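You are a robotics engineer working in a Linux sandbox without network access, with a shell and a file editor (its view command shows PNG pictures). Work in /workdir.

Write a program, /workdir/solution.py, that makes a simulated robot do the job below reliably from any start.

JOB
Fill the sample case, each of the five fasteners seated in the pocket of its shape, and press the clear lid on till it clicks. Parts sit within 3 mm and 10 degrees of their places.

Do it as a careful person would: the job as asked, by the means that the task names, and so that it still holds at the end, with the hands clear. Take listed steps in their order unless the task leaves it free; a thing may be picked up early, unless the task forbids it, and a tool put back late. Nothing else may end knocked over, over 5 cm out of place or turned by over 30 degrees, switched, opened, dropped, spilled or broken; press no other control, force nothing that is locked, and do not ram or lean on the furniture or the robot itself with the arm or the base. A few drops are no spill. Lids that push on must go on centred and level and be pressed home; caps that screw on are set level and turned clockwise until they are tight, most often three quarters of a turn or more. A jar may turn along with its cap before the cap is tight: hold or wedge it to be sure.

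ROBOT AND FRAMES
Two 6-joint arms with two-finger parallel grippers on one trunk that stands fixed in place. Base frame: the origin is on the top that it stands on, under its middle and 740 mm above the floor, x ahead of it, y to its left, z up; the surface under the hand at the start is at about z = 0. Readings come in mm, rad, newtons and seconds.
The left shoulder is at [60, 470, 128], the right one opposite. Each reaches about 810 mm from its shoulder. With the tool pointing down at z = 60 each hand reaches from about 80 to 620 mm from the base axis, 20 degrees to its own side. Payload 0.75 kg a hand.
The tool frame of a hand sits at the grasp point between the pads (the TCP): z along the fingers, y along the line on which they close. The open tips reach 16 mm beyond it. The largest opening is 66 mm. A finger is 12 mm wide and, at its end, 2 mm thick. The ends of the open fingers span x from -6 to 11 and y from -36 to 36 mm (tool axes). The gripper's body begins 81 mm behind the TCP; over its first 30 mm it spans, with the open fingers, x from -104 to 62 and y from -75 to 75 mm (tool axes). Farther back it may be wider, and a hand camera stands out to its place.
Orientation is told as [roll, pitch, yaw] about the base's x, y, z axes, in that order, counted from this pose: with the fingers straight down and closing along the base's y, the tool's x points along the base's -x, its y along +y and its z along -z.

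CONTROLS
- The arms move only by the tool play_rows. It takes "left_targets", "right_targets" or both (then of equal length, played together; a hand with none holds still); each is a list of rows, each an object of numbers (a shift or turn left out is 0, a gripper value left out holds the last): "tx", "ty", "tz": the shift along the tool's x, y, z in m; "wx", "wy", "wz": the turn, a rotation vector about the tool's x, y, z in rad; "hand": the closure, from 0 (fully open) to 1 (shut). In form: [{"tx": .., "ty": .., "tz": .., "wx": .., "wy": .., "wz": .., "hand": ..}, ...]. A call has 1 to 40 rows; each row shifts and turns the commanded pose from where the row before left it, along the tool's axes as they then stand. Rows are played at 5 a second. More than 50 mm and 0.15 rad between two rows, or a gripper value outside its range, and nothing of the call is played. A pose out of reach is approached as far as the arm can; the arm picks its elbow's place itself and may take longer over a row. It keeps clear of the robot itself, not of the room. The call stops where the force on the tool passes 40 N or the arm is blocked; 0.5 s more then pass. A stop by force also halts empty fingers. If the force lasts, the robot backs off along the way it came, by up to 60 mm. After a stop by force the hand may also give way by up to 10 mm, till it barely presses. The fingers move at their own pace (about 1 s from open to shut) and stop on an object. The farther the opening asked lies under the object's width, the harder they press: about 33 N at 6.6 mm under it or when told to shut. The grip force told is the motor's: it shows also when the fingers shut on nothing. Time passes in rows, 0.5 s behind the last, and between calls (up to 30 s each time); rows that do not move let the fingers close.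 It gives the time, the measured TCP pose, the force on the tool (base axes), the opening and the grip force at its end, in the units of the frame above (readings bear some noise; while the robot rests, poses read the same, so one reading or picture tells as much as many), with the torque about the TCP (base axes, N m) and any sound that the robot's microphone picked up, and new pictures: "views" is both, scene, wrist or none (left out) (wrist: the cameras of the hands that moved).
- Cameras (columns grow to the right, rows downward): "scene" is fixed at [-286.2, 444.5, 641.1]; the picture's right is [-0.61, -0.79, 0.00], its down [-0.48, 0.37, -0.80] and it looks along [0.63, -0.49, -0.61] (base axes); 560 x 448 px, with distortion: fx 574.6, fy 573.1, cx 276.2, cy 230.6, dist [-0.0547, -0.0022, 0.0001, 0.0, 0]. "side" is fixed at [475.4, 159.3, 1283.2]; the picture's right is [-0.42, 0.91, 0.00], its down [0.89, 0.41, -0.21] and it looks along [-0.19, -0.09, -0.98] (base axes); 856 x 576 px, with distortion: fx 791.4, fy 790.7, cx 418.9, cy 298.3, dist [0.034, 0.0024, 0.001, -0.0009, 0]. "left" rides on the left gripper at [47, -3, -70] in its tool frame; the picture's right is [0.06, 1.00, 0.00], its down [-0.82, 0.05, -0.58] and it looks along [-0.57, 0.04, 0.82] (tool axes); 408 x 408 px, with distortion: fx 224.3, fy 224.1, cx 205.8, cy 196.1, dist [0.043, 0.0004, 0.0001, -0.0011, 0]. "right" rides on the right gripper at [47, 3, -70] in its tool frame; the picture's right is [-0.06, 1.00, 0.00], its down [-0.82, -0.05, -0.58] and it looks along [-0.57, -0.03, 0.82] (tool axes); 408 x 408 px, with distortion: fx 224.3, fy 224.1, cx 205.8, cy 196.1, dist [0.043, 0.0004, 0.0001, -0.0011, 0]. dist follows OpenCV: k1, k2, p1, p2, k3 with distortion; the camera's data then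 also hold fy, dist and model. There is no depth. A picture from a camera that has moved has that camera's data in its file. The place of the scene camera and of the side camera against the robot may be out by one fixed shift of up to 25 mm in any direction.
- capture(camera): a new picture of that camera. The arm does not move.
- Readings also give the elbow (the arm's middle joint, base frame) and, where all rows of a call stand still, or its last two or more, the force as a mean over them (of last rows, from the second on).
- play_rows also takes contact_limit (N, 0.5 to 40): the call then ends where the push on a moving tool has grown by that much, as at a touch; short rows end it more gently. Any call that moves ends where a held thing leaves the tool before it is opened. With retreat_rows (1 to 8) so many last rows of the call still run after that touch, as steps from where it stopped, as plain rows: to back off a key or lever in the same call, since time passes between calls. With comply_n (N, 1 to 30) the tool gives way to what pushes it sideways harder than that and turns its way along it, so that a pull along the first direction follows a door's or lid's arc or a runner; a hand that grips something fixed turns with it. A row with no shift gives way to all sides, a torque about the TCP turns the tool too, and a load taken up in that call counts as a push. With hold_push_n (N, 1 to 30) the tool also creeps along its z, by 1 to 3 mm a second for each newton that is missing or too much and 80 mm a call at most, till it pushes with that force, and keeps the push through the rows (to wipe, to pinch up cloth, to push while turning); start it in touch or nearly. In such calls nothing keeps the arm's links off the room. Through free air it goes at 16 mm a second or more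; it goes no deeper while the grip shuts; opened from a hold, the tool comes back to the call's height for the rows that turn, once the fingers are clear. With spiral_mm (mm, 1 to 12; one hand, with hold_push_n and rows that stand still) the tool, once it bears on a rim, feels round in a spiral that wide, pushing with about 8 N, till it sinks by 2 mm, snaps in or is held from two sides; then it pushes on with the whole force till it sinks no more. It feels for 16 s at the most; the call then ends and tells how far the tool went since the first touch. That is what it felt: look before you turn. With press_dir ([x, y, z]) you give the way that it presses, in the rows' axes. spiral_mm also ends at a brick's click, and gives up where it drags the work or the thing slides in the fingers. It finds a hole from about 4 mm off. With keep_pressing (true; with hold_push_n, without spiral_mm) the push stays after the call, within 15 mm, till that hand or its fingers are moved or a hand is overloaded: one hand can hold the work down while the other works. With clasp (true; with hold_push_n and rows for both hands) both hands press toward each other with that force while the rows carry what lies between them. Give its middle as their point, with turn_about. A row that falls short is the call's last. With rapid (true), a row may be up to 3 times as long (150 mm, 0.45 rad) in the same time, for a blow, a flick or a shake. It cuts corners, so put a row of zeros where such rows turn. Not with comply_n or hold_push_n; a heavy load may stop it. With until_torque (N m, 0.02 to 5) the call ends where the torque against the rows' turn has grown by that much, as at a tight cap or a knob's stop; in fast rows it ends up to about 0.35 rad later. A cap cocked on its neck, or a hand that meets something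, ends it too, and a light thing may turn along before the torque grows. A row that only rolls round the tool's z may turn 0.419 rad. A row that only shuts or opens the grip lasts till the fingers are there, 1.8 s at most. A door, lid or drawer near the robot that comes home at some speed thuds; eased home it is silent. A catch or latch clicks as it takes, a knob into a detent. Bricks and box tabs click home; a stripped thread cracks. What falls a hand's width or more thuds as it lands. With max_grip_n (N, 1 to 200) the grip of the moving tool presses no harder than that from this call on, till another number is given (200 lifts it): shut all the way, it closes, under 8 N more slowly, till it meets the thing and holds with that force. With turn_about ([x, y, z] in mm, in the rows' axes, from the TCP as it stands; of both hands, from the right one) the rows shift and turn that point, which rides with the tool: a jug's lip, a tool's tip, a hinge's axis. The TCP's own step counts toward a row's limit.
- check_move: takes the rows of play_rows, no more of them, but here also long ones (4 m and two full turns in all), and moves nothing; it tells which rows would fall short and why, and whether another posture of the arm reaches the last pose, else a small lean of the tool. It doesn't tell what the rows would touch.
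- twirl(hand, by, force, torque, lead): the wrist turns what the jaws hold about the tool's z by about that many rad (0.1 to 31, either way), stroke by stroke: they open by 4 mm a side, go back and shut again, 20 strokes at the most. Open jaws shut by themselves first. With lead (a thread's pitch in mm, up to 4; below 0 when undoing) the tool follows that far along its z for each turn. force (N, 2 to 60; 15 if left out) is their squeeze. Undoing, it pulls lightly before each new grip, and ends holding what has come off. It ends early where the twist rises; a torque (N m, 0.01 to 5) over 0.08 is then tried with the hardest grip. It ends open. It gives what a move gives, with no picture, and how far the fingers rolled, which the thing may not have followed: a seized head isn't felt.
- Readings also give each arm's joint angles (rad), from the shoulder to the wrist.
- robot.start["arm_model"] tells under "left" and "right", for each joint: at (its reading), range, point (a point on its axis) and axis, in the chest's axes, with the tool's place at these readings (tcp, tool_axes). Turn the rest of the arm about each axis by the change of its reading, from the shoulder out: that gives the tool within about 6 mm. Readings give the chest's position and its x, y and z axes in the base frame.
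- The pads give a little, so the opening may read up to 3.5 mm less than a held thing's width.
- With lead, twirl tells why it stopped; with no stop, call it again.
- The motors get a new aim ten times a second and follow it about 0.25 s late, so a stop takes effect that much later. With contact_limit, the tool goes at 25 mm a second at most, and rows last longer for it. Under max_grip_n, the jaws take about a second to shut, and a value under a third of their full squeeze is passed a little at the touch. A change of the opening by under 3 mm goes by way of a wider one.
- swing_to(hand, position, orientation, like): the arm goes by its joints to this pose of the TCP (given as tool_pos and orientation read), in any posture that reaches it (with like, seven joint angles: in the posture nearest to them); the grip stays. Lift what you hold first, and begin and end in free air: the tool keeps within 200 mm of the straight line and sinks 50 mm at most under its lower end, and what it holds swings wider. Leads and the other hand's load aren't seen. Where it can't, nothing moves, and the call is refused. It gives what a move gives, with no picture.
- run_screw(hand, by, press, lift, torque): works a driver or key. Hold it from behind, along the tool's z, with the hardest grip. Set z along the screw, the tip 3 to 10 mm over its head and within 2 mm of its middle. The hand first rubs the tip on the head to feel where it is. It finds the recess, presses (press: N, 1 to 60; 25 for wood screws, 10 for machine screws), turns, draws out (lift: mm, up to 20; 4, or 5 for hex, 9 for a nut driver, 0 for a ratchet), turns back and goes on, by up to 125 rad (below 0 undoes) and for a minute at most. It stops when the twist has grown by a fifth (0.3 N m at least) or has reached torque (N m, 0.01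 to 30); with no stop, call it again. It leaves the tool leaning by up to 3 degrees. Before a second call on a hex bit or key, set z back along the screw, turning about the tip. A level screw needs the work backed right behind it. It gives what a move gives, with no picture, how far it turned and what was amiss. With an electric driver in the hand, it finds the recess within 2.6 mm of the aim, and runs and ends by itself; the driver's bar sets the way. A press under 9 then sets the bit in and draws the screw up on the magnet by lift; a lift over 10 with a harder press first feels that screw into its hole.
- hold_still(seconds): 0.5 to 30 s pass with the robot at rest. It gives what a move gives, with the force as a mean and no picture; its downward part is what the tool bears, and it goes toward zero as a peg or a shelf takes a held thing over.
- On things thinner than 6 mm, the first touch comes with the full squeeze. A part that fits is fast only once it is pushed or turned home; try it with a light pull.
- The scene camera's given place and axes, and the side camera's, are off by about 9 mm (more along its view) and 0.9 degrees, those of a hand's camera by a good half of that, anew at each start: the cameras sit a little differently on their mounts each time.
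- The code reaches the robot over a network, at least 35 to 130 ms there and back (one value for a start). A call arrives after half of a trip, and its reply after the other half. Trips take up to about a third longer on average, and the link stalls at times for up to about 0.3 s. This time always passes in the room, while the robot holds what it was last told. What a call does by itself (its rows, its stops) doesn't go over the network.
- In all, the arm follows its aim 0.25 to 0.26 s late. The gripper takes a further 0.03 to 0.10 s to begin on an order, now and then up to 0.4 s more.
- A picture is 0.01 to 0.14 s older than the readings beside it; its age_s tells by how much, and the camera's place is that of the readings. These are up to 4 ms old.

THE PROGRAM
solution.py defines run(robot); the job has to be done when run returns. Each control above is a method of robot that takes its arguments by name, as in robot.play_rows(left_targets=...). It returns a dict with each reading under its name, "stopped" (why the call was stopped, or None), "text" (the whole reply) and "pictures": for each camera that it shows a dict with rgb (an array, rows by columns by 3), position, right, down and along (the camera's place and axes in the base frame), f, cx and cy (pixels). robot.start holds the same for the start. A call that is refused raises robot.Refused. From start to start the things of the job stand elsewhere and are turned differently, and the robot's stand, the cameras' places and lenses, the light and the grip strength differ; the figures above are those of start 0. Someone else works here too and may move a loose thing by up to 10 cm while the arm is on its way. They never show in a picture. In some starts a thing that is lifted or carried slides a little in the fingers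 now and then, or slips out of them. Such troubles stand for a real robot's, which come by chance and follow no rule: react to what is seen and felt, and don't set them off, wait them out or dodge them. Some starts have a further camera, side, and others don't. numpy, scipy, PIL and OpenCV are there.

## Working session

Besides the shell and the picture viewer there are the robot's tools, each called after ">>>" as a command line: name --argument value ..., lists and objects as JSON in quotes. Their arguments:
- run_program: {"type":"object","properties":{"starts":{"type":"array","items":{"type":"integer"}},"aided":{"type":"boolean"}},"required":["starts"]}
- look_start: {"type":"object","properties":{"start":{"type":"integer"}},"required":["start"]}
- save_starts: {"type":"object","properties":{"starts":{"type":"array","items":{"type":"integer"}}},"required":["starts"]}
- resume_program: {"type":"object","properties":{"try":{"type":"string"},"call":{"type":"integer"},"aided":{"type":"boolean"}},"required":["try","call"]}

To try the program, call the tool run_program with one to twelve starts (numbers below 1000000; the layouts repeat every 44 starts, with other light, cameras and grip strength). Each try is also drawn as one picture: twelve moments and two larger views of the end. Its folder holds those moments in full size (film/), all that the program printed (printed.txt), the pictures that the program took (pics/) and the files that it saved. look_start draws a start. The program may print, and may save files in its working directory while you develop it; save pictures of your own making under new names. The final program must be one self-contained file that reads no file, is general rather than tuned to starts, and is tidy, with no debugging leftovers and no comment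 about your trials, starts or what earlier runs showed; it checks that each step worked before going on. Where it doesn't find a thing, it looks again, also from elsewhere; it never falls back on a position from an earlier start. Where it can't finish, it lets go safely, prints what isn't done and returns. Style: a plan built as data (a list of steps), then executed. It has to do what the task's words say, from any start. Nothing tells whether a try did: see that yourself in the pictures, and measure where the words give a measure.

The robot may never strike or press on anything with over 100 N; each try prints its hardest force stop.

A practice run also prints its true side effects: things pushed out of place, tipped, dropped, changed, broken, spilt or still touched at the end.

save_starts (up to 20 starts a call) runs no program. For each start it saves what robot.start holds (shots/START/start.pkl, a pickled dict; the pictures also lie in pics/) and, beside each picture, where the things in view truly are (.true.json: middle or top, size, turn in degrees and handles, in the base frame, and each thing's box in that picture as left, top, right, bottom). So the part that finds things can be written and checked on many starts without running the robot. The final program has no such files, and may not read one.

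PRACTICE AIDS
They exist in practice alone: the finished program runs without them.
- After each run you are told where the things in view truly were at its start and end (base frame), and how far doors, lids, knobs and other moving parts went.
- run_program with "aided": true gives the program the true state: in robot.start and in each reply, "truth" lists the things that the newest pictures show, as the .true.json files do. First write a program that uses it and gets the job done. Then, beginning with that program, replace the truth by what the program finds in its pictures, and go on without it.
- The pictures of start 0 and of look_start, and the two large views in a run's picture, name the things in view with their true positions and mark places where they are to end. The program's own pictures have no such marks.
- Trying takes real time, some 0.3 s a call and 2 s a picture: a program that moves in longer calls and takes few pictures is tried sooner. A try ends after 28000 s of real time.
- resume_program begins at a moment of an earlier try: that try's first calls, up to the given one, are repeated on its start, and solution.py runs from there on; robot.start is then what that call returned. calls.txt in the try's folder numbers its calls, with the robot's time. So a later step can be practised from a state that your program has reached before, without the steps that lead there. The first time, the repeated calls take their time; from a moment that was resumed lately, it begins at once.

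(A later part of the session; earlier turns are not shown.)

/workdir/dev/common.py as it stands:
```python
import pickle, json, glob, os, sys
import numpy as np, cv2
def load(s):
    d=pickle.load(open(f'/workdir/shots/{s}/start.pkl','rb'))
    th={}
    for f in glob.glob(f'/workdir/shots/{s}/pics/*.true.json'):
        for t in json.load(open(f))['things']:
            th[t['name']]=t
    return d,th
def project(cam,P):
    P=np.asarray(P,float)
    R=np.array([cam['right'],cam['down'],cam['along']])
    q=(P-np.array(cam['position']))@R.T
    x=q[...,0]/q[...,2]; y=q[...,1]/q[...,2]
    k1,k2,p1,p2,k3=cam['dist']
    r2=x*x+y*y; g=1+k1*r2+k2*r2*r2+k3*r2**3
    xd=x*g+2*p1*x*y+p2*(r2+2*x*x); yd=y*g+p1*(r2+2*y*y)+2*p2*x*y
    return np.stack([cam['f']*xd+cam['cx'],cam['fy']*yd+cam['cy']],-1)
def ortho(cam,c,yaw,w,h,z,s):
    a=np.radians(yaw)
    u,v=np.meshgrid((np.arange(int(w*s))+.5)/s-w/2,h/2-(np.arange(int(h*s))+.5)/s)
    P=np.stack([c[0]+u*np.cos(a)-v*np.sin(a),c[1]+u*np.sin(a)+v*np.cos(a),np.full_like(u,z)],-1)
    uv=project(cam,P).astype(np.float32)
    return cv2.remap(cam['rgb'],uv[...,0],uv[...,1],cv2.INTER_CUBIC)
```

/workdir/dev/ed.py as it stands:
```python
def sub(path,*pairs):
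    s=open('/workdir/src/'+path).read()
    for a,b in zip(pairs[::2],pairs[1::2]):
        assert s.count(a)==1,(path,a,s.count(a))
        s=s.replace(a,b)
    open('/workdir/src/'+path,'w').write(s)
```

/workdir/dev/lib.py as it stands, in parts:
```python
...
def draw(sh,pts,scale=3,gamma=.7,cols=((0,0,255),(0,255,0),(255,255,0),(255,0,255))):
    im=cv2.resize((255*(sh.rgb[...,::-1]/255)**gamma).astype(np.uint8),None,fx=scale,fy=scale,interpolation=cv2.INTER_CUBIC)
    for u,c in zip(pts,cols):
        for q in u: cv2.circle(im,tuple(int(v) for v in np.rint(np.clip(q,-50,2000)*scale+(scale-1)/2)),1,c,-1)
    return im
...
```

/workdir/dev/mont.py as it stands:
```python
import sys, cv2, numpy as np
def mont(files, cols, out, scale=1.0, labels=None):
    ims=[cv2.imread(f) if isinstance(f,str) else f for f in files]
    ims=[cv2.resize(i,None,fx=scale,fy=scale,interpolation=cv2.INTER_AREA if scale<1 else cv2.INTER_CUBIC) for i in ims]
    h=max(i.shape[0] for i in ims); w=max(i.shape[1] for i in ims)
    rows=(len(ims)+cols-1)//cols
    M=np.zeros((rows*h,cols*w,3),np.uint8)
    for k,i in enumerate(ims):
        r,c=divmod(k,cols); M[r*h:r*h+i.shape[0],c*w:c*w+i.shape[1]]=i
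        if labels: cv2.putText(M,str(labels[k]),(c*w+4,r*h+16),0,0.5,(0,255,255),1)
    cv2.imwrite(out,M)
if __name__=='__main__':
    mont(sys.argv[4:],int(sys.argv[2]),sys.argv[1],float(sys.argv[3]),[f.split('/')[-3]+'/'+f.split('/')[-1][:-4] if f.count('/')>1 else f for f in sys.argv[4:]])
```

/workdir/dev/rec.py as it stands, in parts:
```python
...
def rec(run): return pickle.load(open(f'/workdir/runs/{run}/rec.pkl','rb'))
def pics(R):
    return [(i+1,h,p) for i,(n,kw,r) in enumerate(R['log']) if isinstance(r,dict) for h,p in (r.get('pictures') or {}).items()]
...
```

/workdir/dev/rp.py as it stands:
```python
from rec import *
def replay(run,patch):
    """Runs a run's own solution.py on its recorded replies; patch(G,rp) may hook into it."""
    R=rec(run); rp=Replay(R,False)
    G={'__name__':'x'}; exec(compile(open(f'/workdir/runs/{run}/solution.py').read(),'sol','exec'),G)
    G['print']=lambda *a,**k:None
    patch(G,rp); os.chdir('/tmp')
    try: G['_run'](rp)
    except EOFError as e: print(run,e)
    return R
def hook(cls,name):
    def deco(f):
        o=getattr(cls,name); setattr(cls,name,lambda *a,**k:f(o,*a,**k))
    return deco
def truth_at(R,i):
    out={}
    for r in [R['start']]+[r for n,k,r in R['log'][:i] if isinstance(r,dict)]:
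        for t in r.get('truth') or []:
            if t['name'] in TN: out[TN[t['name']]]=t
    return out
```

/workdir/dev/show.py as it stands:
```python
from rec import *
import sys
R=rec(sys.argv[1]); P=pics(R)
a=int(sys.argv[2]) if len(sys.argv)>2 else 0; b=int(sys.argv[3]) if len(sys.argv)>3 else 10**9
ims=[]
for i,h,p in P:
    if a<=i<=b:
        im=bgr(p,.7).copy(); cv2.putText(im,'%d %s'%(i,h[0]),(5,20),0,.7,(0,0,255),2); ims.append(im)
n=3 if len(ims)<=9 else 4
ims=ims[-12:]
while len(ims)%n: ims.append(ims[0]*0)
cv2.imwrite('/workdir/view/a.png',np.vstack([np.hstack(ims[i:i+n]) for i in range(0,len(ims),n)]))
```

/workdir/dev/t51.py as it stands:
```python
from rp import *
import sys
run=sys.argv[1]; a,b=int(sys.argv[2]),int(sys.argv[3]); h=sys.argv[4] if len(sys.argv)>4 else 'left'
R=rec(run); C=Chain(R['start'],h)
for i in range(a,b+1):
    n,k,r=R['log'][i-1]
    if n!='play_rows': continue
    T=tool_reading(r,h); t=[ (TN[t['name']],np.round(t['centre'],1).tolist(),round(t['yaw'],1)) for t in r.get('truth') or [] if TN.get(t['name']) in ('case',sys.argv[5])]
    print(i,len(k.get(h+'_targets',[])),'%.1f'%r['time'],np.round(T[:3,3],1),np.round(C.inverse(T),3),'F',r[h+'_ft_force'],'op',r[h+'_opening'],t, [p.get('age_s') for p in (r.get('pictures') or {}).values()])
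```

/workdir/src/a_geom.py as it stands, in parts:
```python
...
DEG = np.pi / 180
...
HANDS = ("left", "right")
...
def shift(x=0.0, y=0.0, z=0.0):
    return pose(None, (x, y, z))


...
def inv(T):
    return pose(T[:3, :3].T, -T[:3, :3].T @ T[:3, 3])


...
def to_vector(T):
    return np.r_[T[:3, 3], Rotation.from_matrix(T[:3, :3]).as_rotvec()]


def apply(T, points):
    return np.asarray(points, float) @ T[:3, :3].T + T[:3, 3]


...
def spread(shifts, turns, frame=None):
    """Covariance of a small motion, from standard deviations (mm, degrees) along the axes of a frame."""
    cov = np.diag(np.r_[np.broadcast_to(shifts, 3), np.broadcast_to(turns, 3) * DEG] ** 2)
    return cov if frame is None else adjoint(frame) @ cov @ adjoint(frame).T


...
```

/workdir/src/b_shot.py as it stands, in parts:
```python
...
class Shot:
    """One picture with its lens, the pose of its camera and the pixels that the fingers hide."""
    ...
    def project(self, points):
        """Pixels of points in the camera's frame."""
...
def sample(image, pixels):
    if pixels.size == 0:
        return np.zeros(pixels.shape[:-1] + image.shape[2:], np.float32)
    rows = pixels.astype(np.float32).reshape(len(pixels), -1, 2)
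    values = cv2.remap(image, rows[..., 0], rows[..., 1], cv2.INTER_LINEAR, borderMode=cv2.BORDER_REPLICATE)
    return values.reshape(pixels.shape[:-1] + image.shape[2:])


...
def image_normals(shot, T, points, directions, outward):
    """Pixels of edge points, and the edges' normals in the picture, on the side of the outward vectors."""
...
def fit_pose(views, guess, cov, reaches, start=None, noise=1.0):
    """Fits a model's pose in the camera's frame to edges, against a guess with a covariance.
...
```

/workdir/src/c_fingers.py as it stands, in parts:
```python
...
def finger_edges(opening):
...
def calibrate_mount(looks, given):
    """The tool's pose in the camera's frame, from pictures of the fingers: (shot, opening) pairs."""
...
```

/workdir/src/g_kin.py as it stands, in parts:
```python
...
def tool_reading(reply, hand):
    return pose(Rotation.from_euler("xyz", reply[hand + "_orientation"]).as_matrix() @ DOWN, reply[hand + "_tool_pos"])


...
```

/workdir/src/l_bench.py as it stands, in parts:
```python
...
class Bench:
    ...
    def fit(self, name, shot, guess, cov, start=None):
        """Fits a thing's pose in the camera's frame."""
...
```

```bash
cd /workdir/dev; python t51.py ../runs/029_start18 4255 4279 left ball | cut -c1-200; python show.py ../runs/029_start18 4205 4280; grep -n "" ../runs/029_start18/exp.txt | awk -F: '$2+0>=4188 && $2+0<=4280' | cut -c1-160
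```

```text
4255 1 4641.4 [143.7 252.   43.6] [ 1.04 -0.17  2.45  0.24  0.91 -2.01] F [-0.8, 0.2, 4.1] op 17.0 [('case', [154.0, 234.0, 11.0], -166.0), ('ball', [147.0, 255.0, 36.0], 144.0)] []
4256 1 4642.1 [143.6 252.1  43.5] [ 1.04 -0.17  2.45  0.24  0.91 -2.01] F [0.3, -1.5, 2.7] op 17.0 [('case', [154.0, 234.0, 11.0], -166.0), ('ball', [147.0, 256.0, 36.0], 144.0)] [0.021]
4257 1 4643.0 [143.5 254.3  43.2] [ 1.04 -0.17  2.45  0.24  0.92 -2.02] F [0.8, -2.7, 0.6] op 17.0 [('case', [154.0, 234.0, 11.0], -166.0), ('ball', [147.0, 258.0, 36.0], 144.0)] []
4258 1 4643.8 [143.7 255.6  43. ] [ 1.04 -0.17  2.45  0.24  0.92 -2.02] F [1.8, -4.2, -1.2] op 17.0 [('case', [154.0, 234.0, 11.0], -166.0), ('ball', [147.0, 259.0, 36.0], 144.0)] []
4259 1 4644.5 [143.6 255.7  42.9] [ 1.04 -0.17  2.45  0.24  0.92 -2.02] F [1.3, -3.8, -0.6] op 17.0 [('case', [154.0, 234.0, 11.0], -166.0), ('ball', [147.0, 259.0, 36.0], 144.0)] []
4260 1 4645.3 [143.5 255.8  42.9] [ 1.04 -0.17  2.45  0.23  0.92 -2.02] F [0.4, -1.6, 2.7] op 17.0 [('case', [154.0, 234.0, 11.0], -166.0), ('ball', [147.0, 259.0, 36.0], 144.0)] []
4261 1 4646.0 [143.7 255.5  42.1] [ 1.04 -0.17  2.45  0.24  0.92 -2.01] F [0.0, 1.7, 3.3] op 17.0 [('case', [154.0, 234.0, 11.0], -166.0), ('ball', [147.0, 259.0, 35.0], 144.0)] []
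4262 1 4646.8 [144.3 255.   40.5] [ 1.04 -0.16  2.45  0.23  0.91 -2.01] F [0.5, -0.7, 3.9] op 17.0 [('case', [154.0, 234.0, 11.0], -166.0), ('ball', [148.0, 259.0, 33.0], 144.0)] []
4263 1 4647.6 [143.3 255.9  40.9] [ 1.03 -0.16  2.45  0.24  0.92 -2.02] F [1.0, -2.3, 1.0] op 17.0 [('case', [154.0, 234.0, 11.0], -166.0), ('ball', [146.0, 259.0, 33.0], 144.0)] []
4264 1 4648.3 [143.2 256.   40.8] [ 1.03 -0.16  2.45  0.24  0.92 -2.02] F [0.0, -1.5, 0.7] op 17.0 [('case', [154.0, 234.0, 11.0], -166.0), ('ball', [146.0, 260.0, 33.0], 144.0)] []
4265 1 4649.1 [143.3 256.   40.4] [ 1.03 -0.16  2.45  0.24  0.92 -2.02] F [-0.5, 1.2, 2.8] op 17.0 [('case', [154.0, 234.0, 11.0], -166.0), ('ball', [146.0, 259.0, 33.0], 144.0)] []
4266 1 4649.8 [143.4 254.7  40.2] [ 1.03 -0.16  2.45  0.24  0.91 -2.02] F [2.3, -2.0, 0.8] op 17.0 [('case', [154.0, 234.0, 11.0], -166.0), ('ball', [147.0, 258.0, 33.0], 144.0)] []
4267 1 4650.6 [144.1 254.4  40.2] [ 1.03 -0.16  2.45  0.24  0.91 -2.03] F [0.3, 0.3, 2.3] op 17.0 [('case', [154.0, 234.0, 11.0], -166.0), ('ball', [147.0, 258.0, 33.0], 144.0)] []
4268 1 4651.4 [144.  254.3  39.2] [ 1.03 -0.16  2.45  0.25  0.9  -2.03] F [1.3, -2.4, 0.3] op 17.0 [('case', [154.0, 234.0, 11.0], -166.0), ('ball', [147.0, 258.0, 32.0], 144.0)] []
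4269 1 4652.1 [143.5 254.9  39.1] [ 1.03 -0.16  2.46  0.25  0.9  -2.02] F [2.3, -2.3, 2.3] op 17.0 [('case', [154.0, 234.0, 11.0], -166.0), ('ball', [147.0, 258.0, 32.0], 144.0)] []
4270 1 4652.9 [143.2 255.2  39. ] [ 1.03 -0.16  2.46  0.25  0.9  -2.02] F [0.8, -1.5, 2.1] op 17.0 [('case', [154.0, 234.0, 11.0], -166.0), ('ball', [146.0, 259.0, 32.0], 144.0)] []
4271 1 4653.6 [143.1 255.3  38.9] [ 1.03 -0.16  2.46  0.25  0.91 -2.02] F [0.1, 0.9, 5.9] op 17.0 [('case', [154.0, 234.0, 11.0], -166.0), ('ball', [146.0, 259.0, 32.0], 144.0)] []
4272 1 4654.4 [143.1 255.3  38.8] [ 1.03 -0.16  2.46  0.25  0.91 -2.02] F [0.8, 0.2, 7.0] op 17.0 [('case', [154.0, 234.0, 11.0], -166.0), ('ball', [146.0, 259.0, 32.0], 144.0)] []
4273 1 4655.1 [143.  255.4  38.8] [ 1.03 -0.16  2.46  0.25  0.9  -2.03] F [-2.9, 0.7, 6.2] op 17.0 [('case', [154.0, 234.0, 11.0], -166.0), ('ball', [146.0, 259.0, 32.0], 144.0)] []
4274 1 4655.9 [143.1 255.4  38.8] [ 1.03 -0.16  2.46  0.25  0.9  -2.03] F [-1.9, 2.6, 8.3] op 17.0 [('case', [154.0, 234.0, 11.0], -166.0), ('ball', [146.0, 259.0, 31.0], 144.0)] []
4275 1 4656.7 [143.1 255.4  38.7] [ 1.03 -0.16  2.46  0.25  0.91 -2.03] F [-2.9, 5.9, 16.9] op 17.0 [('case', [154.0, 234.0, 11.0], -166.0), ('ball', [146.0, 259.0, 31.0], 144.0)] []
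4276 10 4659.2 [143.1 255.2  38.6] [ 1.04 -0.16  2.46  0.24  0.9  -2.02] F [-2.3, 7.6, 21.5] op 17.0 [('case', [154.0, 234.0, 11.0], -166.0), ('ball', [146.0, 259.0, 31.0], 144.0)] []
4277 10 4661.8 [143.1 255.1  38.6] [ 1.04 -0.16  2.46  0.24  0.9  -2.02] F [-1.8, 4.0, 16.4] op 17.0 [('case', [154.0, 233.0, 11.0], -166.0), ('ball', [146.0, 259.0, 31.0], 144.0)] []
4278 10 4664.4 [143.2 255.   38.6] [ 1.03 -0.16  2.46  0.24  0.9  -2.02] F [-3.5, 7.0, 17.1] op 17.0 [('case', [154.0, 233.0, 11.0], -166.0), ('ball', [146.0, 259.0, 31.0], 144.0)] []
4279 1 4665.1 [143.2 255.   38.6] [ 1.03 -0.16  2.46  0.24  0.9  -2.02] F [-3.0, 5.8, 17.9] op 17.0 [('case', [154.0, 233.0, 11.0], -166.0), ('ball', [146.0, 259.0, 31.0], 144.0)] [0.045]
853:4188   pick ball left (312,282,-0,60°) lean 10 r 314 t=4566
854:4200     opening 17.4 [-0.74  0.41 -0.18  0.09  0.52  0.01] ball 0.81/54 ball 0.73/60 ball 0.41/35 ball 1.00/76 ball 1.00/85 ball 1.00/60
855:4203     sight  slid [-0.26 -0.07  0.26 -0.12  0.21  0.00] F-1 ball 1.00/62 case 0.92/69
856:4205     sight [ 0.62  2.38 24.51  0.15  0.36 -0.06] [ 0.45  2.09 24.46  0.12  0.41 -0.07] F0 ball 1.00/61 case 0.89/88
857:4211     sight [-1.38  1.88  9.98  0.19 -0.22 -0.06] [-1.37  1.77  9.92  0.16 -0.19 -0.06] F3 ball 1.00/61 case 0.85/82
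858:4222     feel 1.6 F 11 -> 13 dz -0.2
859:4223     feel 2.2 F 13 -> 15 dz -0.0
860:4224     feel 2.8 F 15 -> 13 dz -0.0
861:4225     sight [ 0.88  0.16  5.84 -0.40 -0.94  0.12] [ 0.97  0.08  5.90 -0.47 -0.98  0.16] F14 ball 1.00/60 case 0.87/78
862:4227     sight [-1.40 -3.04 23.49 -0.08  0.92 -0.04] [-1.52 -2.92 23.72 -0.10  0.86 -0.06] F-5 ball 1.00/60 case 0.90/95
863:4232     sight [-0.13  3.46 10.36  0.47 -0.41  0.15] [-0.16  3.39 10.22  0.36 -0.45  0.13] F4 ball 1.00/60 case 0.88/81
864:4247     feel 1.6 F 13 -> 14 dz -0.0
865:4248     feel 2.2 F 14 -> 13 dz -0.0
866:4249     feel 2.8 F 13 -> 15 dz -0.1
867:4250     sight [ 2.00  0.71  5.97 -0.43 -1.14 -0.14] [ 1.93  0.34  5.99 -0.47 -1.21 -0.19] F16 ball 1.00/60 case 0.83/74
868:4252     sight [-1.77 -3.32 21.79 -0.13  0.93  0.22] [-2.10 -3.43 22.03 -0.15  1.01  0.07] F-5 ball 1.00/61 case 0.89/98
869:4256     sight [ 0.48  3.44 10.97  0.25 -0.43 -0.26] [ 0.61  3.36 10.89  0.25 -0.50 -0.27] F3 ball 0.98/60 case 0.88/82
870:4276     feel 1.6 F 17 -> 22 dz -0.1
871:4277     feel 2.2 F 22 -> 16 dz 0.0
872:4278     feel 2.8 F 16 -> 17 dz 0.0
873:4279     sight [ 0.40  0.18  6.06 -0.65 -0.90 -0.04] [ 0.49 -0.14  6.06 -0.68 -0.97 -0.06] F18 ball 1.00/61 case 0.85/77
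874:4279 >> seat the ball: the ball doesn't go in
```

View /workdir/view/a.png

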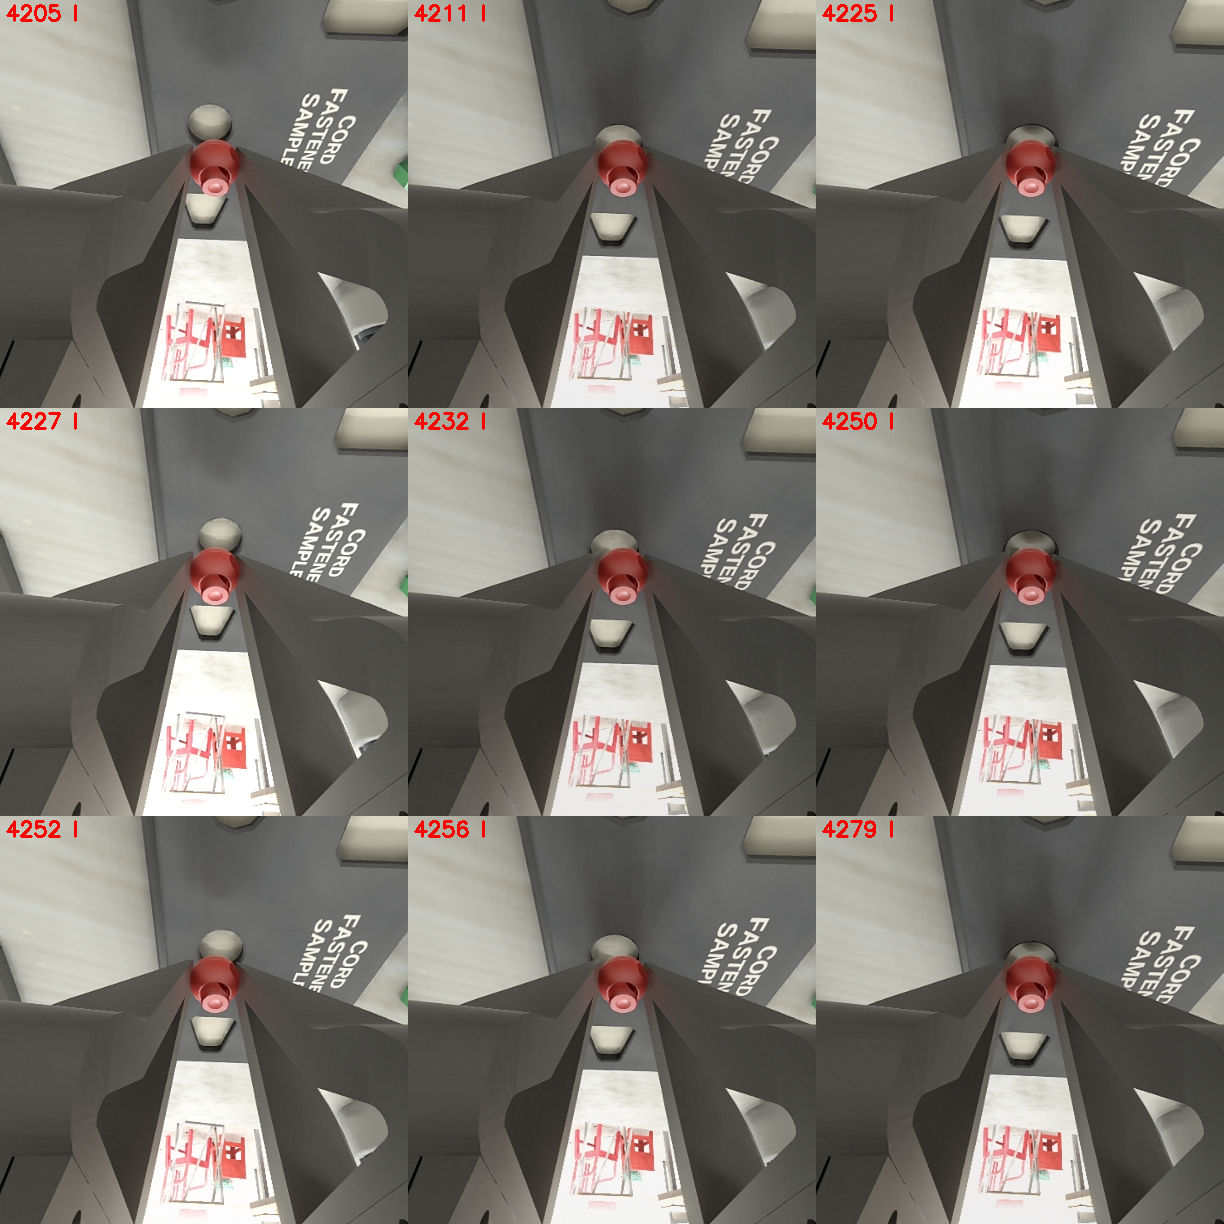

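```bash
cd /workdir/dev; cat ../src/c_fingers.py; cat > t58.py <<'E'
"""Mount calibration per run, with overlays."""
from rp import *
import sys
ims=[]
for d in sum((sorted(glob.glob(f'/workdir/runs/{p}*')) for p in sys.argv[1:]),[]):
    R=rec(os.path.basename(d)); h='left'
    P=[(i,p) for i,hh,p in pics(R) if hh==h]
    s0=Shot(R['start']['pictures'][h]); m0=inv(s0.pose)@tool_reading(R['start'],h)
    s1=Shot(P[0][1]); op=R['log'][P[0][0]-1][2][h+'_opening']
    f=calibrate_mount([(s0,R['start'][h+'_opening']),(s1,op)],m0)
    v=to_vector(inv(m0)@f.T); print(os.path.basename(d),'%.2f/%d'%(f.share,f.good),np.round(v[:3],1),np.round(v[3:]/DEG,1),'eye',np.round(inv(f.T)[:3,3],1),'sd',np.round(np.sqrt(np.diag(f.cov))[:3],2))
E
python t58.py 029
```

```text
# ---------------------------------------------------------------- the fingers as their camera sees them

TIP_Z = 16.0
PAD_X = 3.8
# The outline of a finger: where each edge starts (y from the pad), its way, its outer side and its length.
FINGER_EDGES = (((-1.1, -0.1, TIP_Z), (1.0, 0.0, 0.0), (0.0, -1.0, 0.0), 9.5),
                ((-1.1, -0.1, TIP_Z), (-0.367, 0.103, -1.0), (-0.3, -1.0, 0.0), 48.0),
                ((8.7, 2.2, TIP_Z), (0.202, 0.429, -1.0), (1.0, 0.0, 0.4), 34.0))


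def finger_edges(opening):
    points, directions, outward = [], [], []
    for side in (-1, 1):
        mirror = np.array([1, side, 1])
        for start, way, out, length in FINGER_EDGES:
            steps = np.arange(1.5, length - 1, 1.2)[:, None]
            points.append((np.add(start, (0, opening / 2, 0)) + steps * way) * mirror)
            directions.append(np.tile(unit(mirror * way), (len(steps), 1)))
            outward.append(np.tile(mirror * out, (len(steps), 1)))
    return [np.concatenate(v) for v in (points, directions, outward)]


def finger_mask(shot, tool, opening, margin=3):
    """The pixels that the fingers hide; tool is the tool's pose in the camera's frame."""
    mask = np.zeros(shot.grey.shape, np.uint8)
    _, (inner, inner_way, _, _), (outer, outer_way, _, _) = FINGER_EDGES
    steps = np.linspace(0, 62, 12)[:, None]
    border = np.r_[(outer + 0.62 * steps * outer_way)[::-1], [(8.8, -0.1, TIP_Z)], inner + steps * inner_way]
    for side in (-1, 1):
        pixels = shot.project(apply(tool, (border + (0, opening / 2, 0)) * (1, side, 1)))
        far = shot.centre[0] + side * 2000
        pixels = np.r_[pixels, [(pixels[-1, 0], 2000), (far, 2000), (far, pixels[0, 1])]]
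        cv2.fillPoly(mask, [np.rint(pixels).astype(np.int32)], 1)
    return cv2.dilate(mask, cv2.getStructuringElement(cv2.MORPH_ELLIPSE, (2 * margin + 1,) * 2)) > 0


def calibrate_mount(looks, given):
    """The tool's pose in the camera's frame, from pictures of the fingers: (shot, opening) pairs."""
    shifts = np.stack(np.meshgrid(*[np.arange(-20, 20.1, 1.5)] * 3), -1).reshape(-1, 3)
    score, views = 0, []
    for shot, opening in looks:
        points, directions, outward = finger_edges(opening)
        near = np.flatnonzero(points[:, 2] > -10)[::2]
        _, normals = image_normals(shot, given, points[near], directions[near], outward[near])
        pixels = shot.project(apply(given, points[near] + shifts[:, None]))
        light = np.log(cv2.GaussianBlur(shot.grey, (0, 0), 1.5) + 10)
        score = score + np.minimum(sample(light, pixels + 2.5 * normals) - sample(light, pixels - 2.5 * normals), 0.5).mean(1)

        def match(shot, T, reach, edges=(points, directions, outward)):
            pixels, normals = image_normals(shot, T, *edges)
            seen = shot.shows(pixels, reach + 2)
            offset, ok = find_steps(shot.grey, pixels[seen], normals[seen], reach, 4.0)
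            return edges[0][seen], normals[seen], pixels[seen] + offset[:, None] * normals[seen], ok

        views.append((shot, match))
    cov = spread((3.5, 3.5, 6.5), 0.4, inv(given))
    return fit_pose(views, given, cov, (8, 6, 4, 3, 2), given @ shift(*shifts[score.argmax()]), noise=0.6)


029_start10 0.92/255 [ 1.7 -6.1  0.3] [ 0.1 -0.   0.1] eye [ 44.4   3.9 -69.7] sd [0.03 0.03 0.07]
029_start11 0.88/245 [ 1.1  3.7 -5.2] [-0.2 -0.  -0.1] eye [ 47.1  -6.8 -63.9] sd [0.03 0.03 0.07]
029_start13 1.00/276 [ 0.1  2.8 -7.9] [0.1 0.3 0.4] eye [ 47.2  -6.9 -61.4] sd [0.03 0.03 0.07]
029_start14 0.90/257 [-0.1  5.1  1.8] [-0.4 -0.3 -0.4] eye [ 48.   -5.7 -71.1] sd [0.03 0.04 0.08]
029_start18 0.58/162 [ 2.3  3.2 -5.2] [ 0.2 -0.1 -0.1] eye [ 43.9  -5.3 -63.9] sd [0.04 0.08 0.18]
029_start24 0.92/253 [ 6.2  1.5 -4.8] [ 0.1  0.4 -0. ] eye [ 42.6  -5.2 -63.8] sd [0.02 0.03 0.07]
029_start30 0.89/252 [ 0.4  2.2 -1.2] [ 0.8 -0.3 -0.4] eye [ 45.8  -4.1 -68.1] sd [0.03 0.03 0.08]
029_start9 0.64/166 [12.   0.8 -9.3] [ 0.1 -0.1  0.1] eye [ 35.8  -2.7 -59.6] sd [0.03 0.06 0.14]
```

```bash
cd /workdir/dev; cat > t59.py <<'E'
"""Mount calibration overlays."""
from rp import *
import sys
ims=[]
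for run in sys.argv[1:]:
    R=rec(run); h='left'
    P=[(i,p) for i,hh,p in pics(R) if hh==h]
    s0=Shot(R['start']['pictures'][h]); m0=inv(s0.pose)@tool_reading(R['start'],h)
    s1=Shot(P[0][1]); op=R['log'][P[0][0]-1][2][h+'_opening']
    f=calibrate_mount([(s0,R['start'][h+'_opening']),(s1,op)],m0)
    ims.append(np.hstack([draw(s,[s.project(apply(m0,finger_edges(o)[0])),s.project(apply(f.T,finger_edges(o)[0]))],2)[200:] for s,o in ((s0,66),(s1,op))]))
cv2.imwrite('/workdir/view/a.png',np.vstack(ims))
E
python t59.py 029_start18 029_start9
```

```text
(no output)
```

View /workdir/view/a.png

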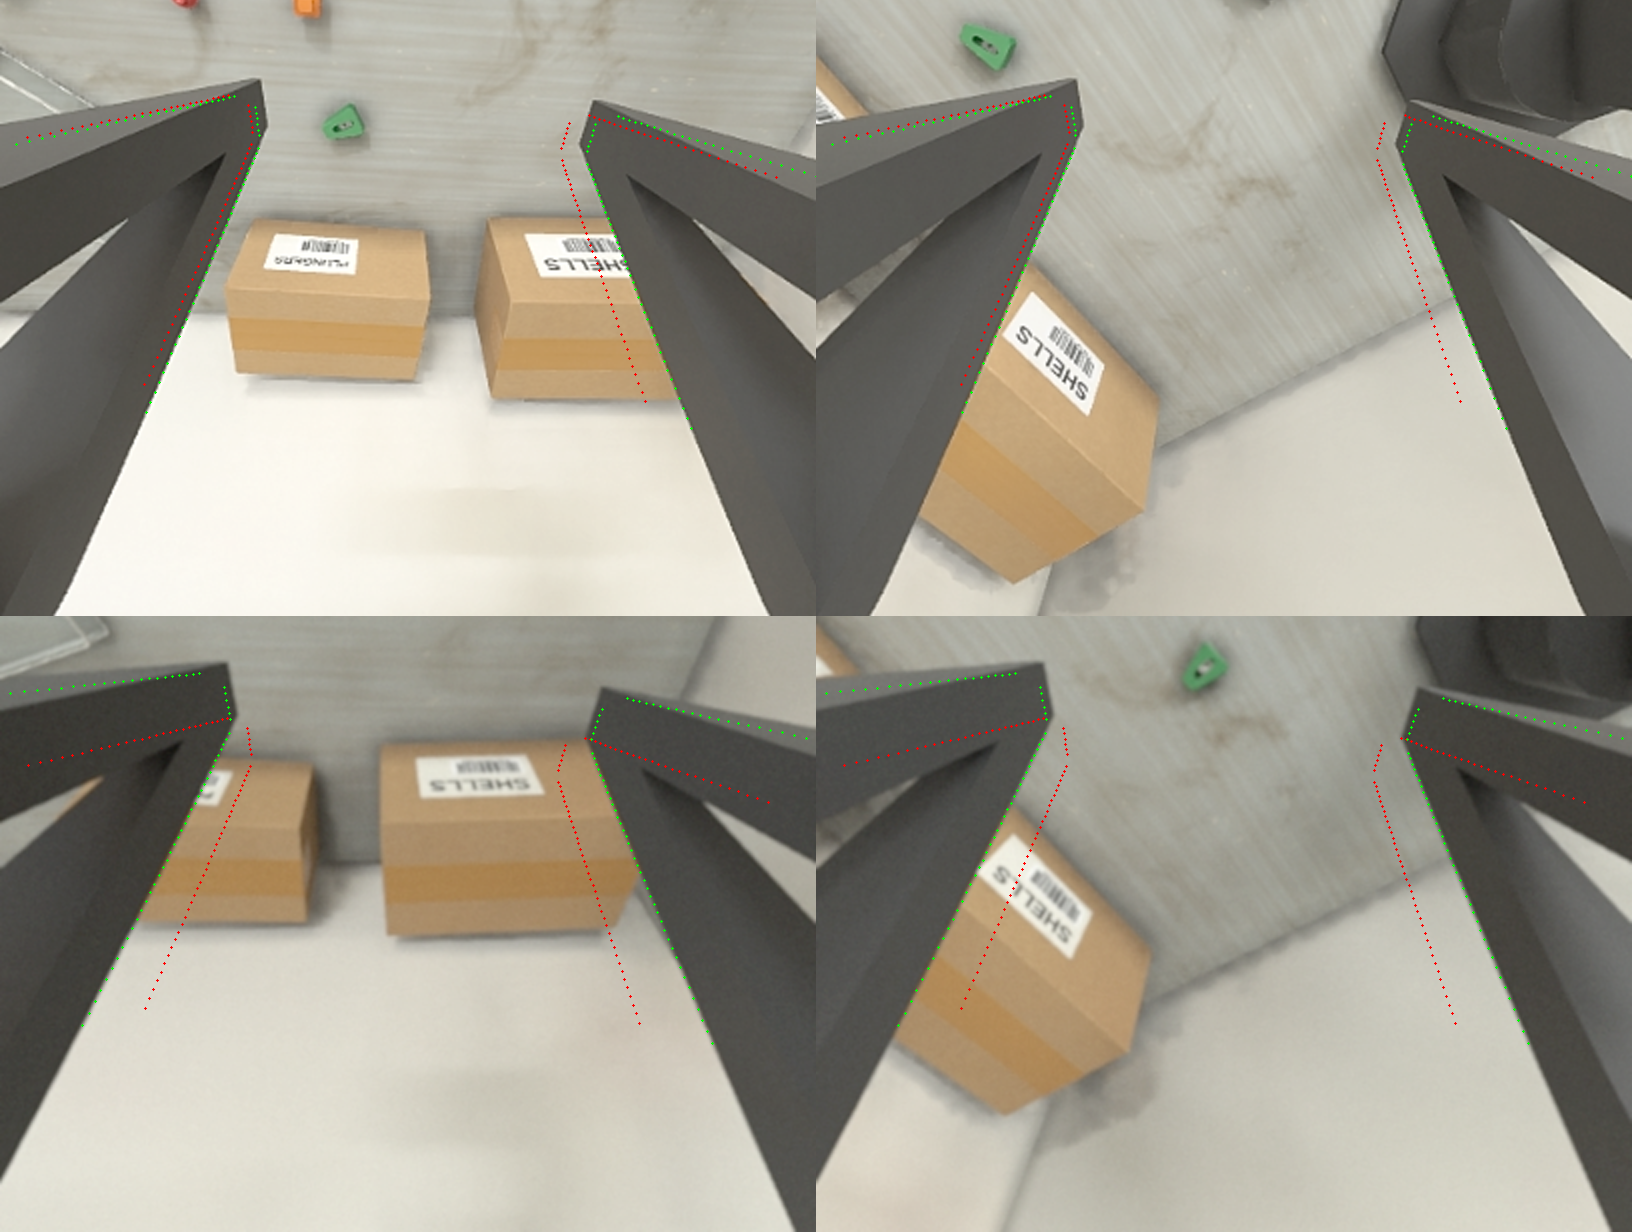

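```bash
cd /workdir/dev; cat lib.py | head -40; grep -n "def distinct" -A12 ../src/k_spot.py; ls ../runs | tr '\n' ' '
```

```text
import sys, glob, pickle, os
sys.path.insert(0,'/workdir/dev')
from common import load
from mont import mont
for _f in sorted(glob.glob('/workdir/src/[a-y]_*.py')): exec(compile(open(_f).read(),_f,'exec'))
np.set_printoptions(precision=2,suppress=True,linewidth=170)
def tool_of(r,h): return pose(Rotation.from_euler('xyz',r[h+'_orientation']).as_matrix()@DOWN,r[h+'_tool_pos'])
def true_pose(t): return flat(t['centre'][0],t['centre'][1],t['yaw']*DEG)
def draw(sh,pts,scale=3,gamma=.7,cols=((0,0,255),(0,255,0),(255,255,0),(255,0,255))):
    im=cv2.resize((255*(sh.rgb[...,::-1]/255)**gamma).astype(np.uint8),None,fx=scale,fy=scale,interpolation=cv2.INTER_CUBIC)
    for u,c in zip(pts,cols):
        for q in u: cv2.circle(im,tuple(int(v) for v in np.rint(np.clip(q,-50,2000)*scale+(scale-1)/2)),1,c,-1)
    return im
def mount_of(start,h):
    sh=Shot(start['pictures'][h]); G=inv(sh.pose)@tool_of(start,h)
    return calibrate_mount([(sh,start[h+'_opening'])],G).T
def wshot(r,h,M):
    sh=Shot(r['pictures'][h]); sh.pose=tool_of(r,h)@inv(M); sh.hidden=finger_mask(sh,M,r[h+'_opening']); return sh
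61:def distinct(found, period, gap=8.0, twist=20 * DEG):
62-    """The best few of some poses with misfits, leaving out those much like a better one."""
63-    out = []
64-    for misfit, T in sorted(found, key=lambda item: item[0]):
65-        if len(out) < 8 and all(np.linalg.norm((T - U)[:3, 3]) > gap or twist_between(aligned(T, U, period), U) > twist
66-                                for _, U in out):
67-            out.append((misfit, T))
68-    return out
69-
70-
71-def spot(name, shot, around, shelves, toppled):
72-    """Poses in the base frame that a thing might have in a picture, each with its misfit, the likeliest first."""
73-    if name == "case":
004_start24 005_start0 006_start39 007_start7 008_start28 008_start33 009_start39 010_start39 010_start7 011_start0 011_start14 012_start0 012_start14 013_start2 014_start39 014_start40 015_start39 016_start2 017_start2 018_start39 019_start39 020_start3 021_start39 022_start39 023_start2 024_start0 024_start2 025_start0 025_start1 025_start3 025_start5 026_start0 026_start1 026_start10 026_start11 026_start4 026_start6 026_start8 026_start9 027_start2 028_start0 028_start4 029_start10 029_start11 029_start13 029_start14 029_start18 029_start24 029_start30 029_start9 
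```

```bash
cd /workdir/dev; python - <<'E'
from ed import sub
sub('c_fingers.py','''        near = np.flatnonzero(points[:, 2] > -10)[::2]
        _, normals = image_normals(shot, given, points[near], directions[near], outward[near])
        pixels = shot.project(apply(given, points[near] + shifts[:, None]))
        light = np.log(cv2.GaussianBlur(shot.grey, (0, 0), 1.5) + 10)
        score = score + np.minimum(sample(light, pixels + 2.5 * normals) - sample(light, pixels - 2.5 * normals), 0.5).mean(1)
''','''        near = np.flatnonzero(points[:, 2] > -10)[::2]
        _, normals = image_normals(shot, given, points[near], directions[near], outward[near])
        pixels = shot.project(apply(given, points[near] + shifts[:, None]))
        light = np.log(cv2.GaussianBlur(shot.grey, (0, 0), 1.0) + 10)
        score = score + np.minimum(sample(light, pixels + 2 * normals) - sample(light, pixels - 2 * normals), 0.2).mean(1)
''','''    cov = spread((3.5, 3.5, 6.5), 0.4, inv(given))
    return fit_pose(views, given, cov, (8, 6, 4, 3, 2), given @ shift(*shifts[score.argmax()]), noise=0.6)
''','''    cov, starts = spread((3.5, 3.5, 6.5), 0.4, inv(given)), []
    for candidate in shifts[np.argsort(-score)[:1000]]:
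        if all(np.linalg.norm(candidate - other) > 4 for other in starts):
            starts.append(candidate)
    fits = [fit_pose(views, given, cov, (4, 3, 2, 2), given @ shift(*start), noise=0.6) for start in starts[:10]]
    return max(fits, key=lambda fit: fit.good)
''')
E
cat > t60.py <<'E'
from rp import *
import time
out=[]
for s in range(44):
    st=pickle.load(open(f'/workdir/shots/{s}/start.pkl','rb'))
    for h in HANDS:
        sh=Shot(st['pictures'][h]); m0=inv(sh.pose)@tool_reading(st,h); t=time.time()
        f=calibrate_mount([(sh,st[h+'_opening'])],m0); v=to_vector(inv(m0)@f.T)
        out.append((f.share,s,h,np.round(v[:3],1),np.round(inv(f.T)[:3,3],1),time.time()-t))
for o in sorted(out,key=lambda o:o[0])[:14]: print('%.2f'%o[0],*o[1:5],'%.1fs'%o[5])
print(np.percentile([o[0] for o in out],[10,25,50,75]))
E
python t60.py; python t58.py 029 026 025
```

```text
0.82 20 right [ 0.2 -1.7 -3.1] [ 46.7   3.2 -67.2] 0.3s
0.83 37 right [-4.  -5.7 -6.7] [ 51.    8.1 -63.8] 0.4s
0.85 35 left [ 2.3  1.5 -2.5] [ 45.4  -4.2 -67.3] 0.5s
0.85 8 right [-8.1 -6.3 10. ] [ 55.8   9.2 -79.3] 0.4s
0.88 32 right [ 3.5  3.8 -2.1] [ 44.6  -0.9 -68. ] 0.3s
0.88 14 right [ 8.2 -1.4 -0.8] [ 39.7   4.3 -69.6] 0.5s
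0.89 35 right [ 2.2 -3.6  4.4] [ 45.7   5.8 -74.5] 0.4s
0.89 9 right [1.1 4.9 0.6] [ 46.9  -1.4 -71. ] 0.4s
0.91 15 right [ 4.3  1.6 -5.7] [ 42.8   1.3 -64.6] 0.5s
0.91 25 right [ 2.   2.9 -3.1] [ 45.8   1.3 -67.4] 0.4s
0.92 43 right [ 2.2 -2.2 -3. ] [ 45.    6.  -67.6] 0.5s
0.92 18 right [ 6.4  1.7 -5. ] [ 41.7   1.4 -65. ] 0.3s
0.93 22 right [ 5.9  2.2 -9.6] [ 41.4   0.4 -60.6] 0.4s
0.93 0 right [-2.8  6.9 -3.4] [ 50.2  -3.2 -67. ] 0.4s
[0.91 0.95 0.98 1.  ]
029_start10 0.92/255 [ 1.7 -6.1  0.3] [ 0.1 -0.   0.1] eye [ 44.4   3.9 -69.7] sd [0.03 0.03 0.07]
029_start11 0.88/245 [ 1.1  3.7 -5.2] [-0.2 -0.  -0.1] eye [ 47.1  -6.8 -63.9] sd [0.03 0.03 0.07]
029_start13 1.00/276 [ 0.1  2.8 -7.9] [0.1 0.3 0.4] eye [ 47.2  -6.9 -61.4] sd [0.03 0.03 0.07]
029_start14 0.90/257 [-0.1  5.1  1.8] [-0.4 -0.3 -0.4] eye [ 48.   -5.7 -71.1] sd [0.03 0.04 0.08]
029_start18 0.93/263 [ 3.3  3.5 -0.2] [ 0.4 -0.   0.4] eye [ 42.9  -6.2 -68.7] sd [0.03 0.03 0.07]
029_start24 0.92/253 [ 6.2  1.5 -4.8] [ 0.1  0.4 -0. ] eye [ 42.6  -5.2 -63.8] sd [0.02 0.03 0.07]
029_start30 0.89/252 [ 0.4  2.2 -1.2] [ 0.8 -0.3 -0.4] eye [ 45.8  -4.1 -68.1] sd [0.03 0.03 0.08]
029_start9 0.90/237 [12.7  1.  -6. ] [ 0.3 -0.1  0.5] eye [ 35.1  -3.3 -62.8] sd [0.02 0.03 0.06]
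026_start0 0.93/252 [ 5.2 -0.3 -5.9] [ 0.5 -0.3 -0.1] eye [ 40.6  -3.1 -63.4] sd [0.02 0.03 0.06]
026_start1 1.00/284 [-3.9 -4.6  5.3] [ 0.2 -0.1  0.3] eye [ 51.6   2.2 -74.3] sd [0.03 0.04 0.08]
026_start10 0.92/254 [ 1.7 -6.1  0.3] [ 0.1 -0.   0.1] eye [ 44.4   3.9 -69.7] sd [0.03 0.03 0.07]
026_start11 0.88/245 [ 1.1  3.7 -5.2] [-0.2 -0.  -0.1] eye [ 47.1  -6.8 -63.9] sd [0.03 0.03 0.07]
026_start4 0.92/255 [ 1.8 -3.5 -5.4] [ 0.4 -0.3  0.3] eye [ 43.9  -0.9 -63.8] sd [0.03 0.03 0.07]
026_start6 0.91/259 [-4.9  1.4  3. ] [-0.1  0.1  0.3] eye [ 53.   -4.9 -72.3] sd [0.03 0.04 0.08]
026_start8 0.68/192 [ 1.5 -3.1  9.9] [-0.3 -0.1 -0.6] eye [ 46.8   2.4 -78. ] sd [0.04 0.08 0.2 ]
026_start9 0.90/237 [12.7  1.  -6. ] [ 0.3 -0.1  0.5] eye [ 35.1  -3.3 -62.8] sd [0.02 0.03 0.07]
025_start0 0.93/252 [ 5.2 -0.3 -5.9] [ 0.5 -0.3 -0.1] eye [ 40.6  -3.1 -63.4] sd [0.02 0.03 0.06]
025_start1 1.00/284 [-3.9 -4.6  5.3] [ 0.2 -0.1  0.3] eye [ 51.6   2.2 -74.3] sd [0.03 0.04 0.08]
025_start3 0.91/258 [-4.2 -2.5  6. ] [ 0.1 -0.   0. ] eye [ 49.9  -0.8 -75.3] sd [0.03 0.04 0.08]
025_start5 0.89/252 [-2.2  1.1  4.2] [ 0.4 -0.2 -0.1] eye [ 49.8  -3.5 -73.6] sd [0.03 0.04 0.08]
```

```bash
cd /workdir/dev; python t59.py 026_start8 029_start9
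```

```text
(no output)
```

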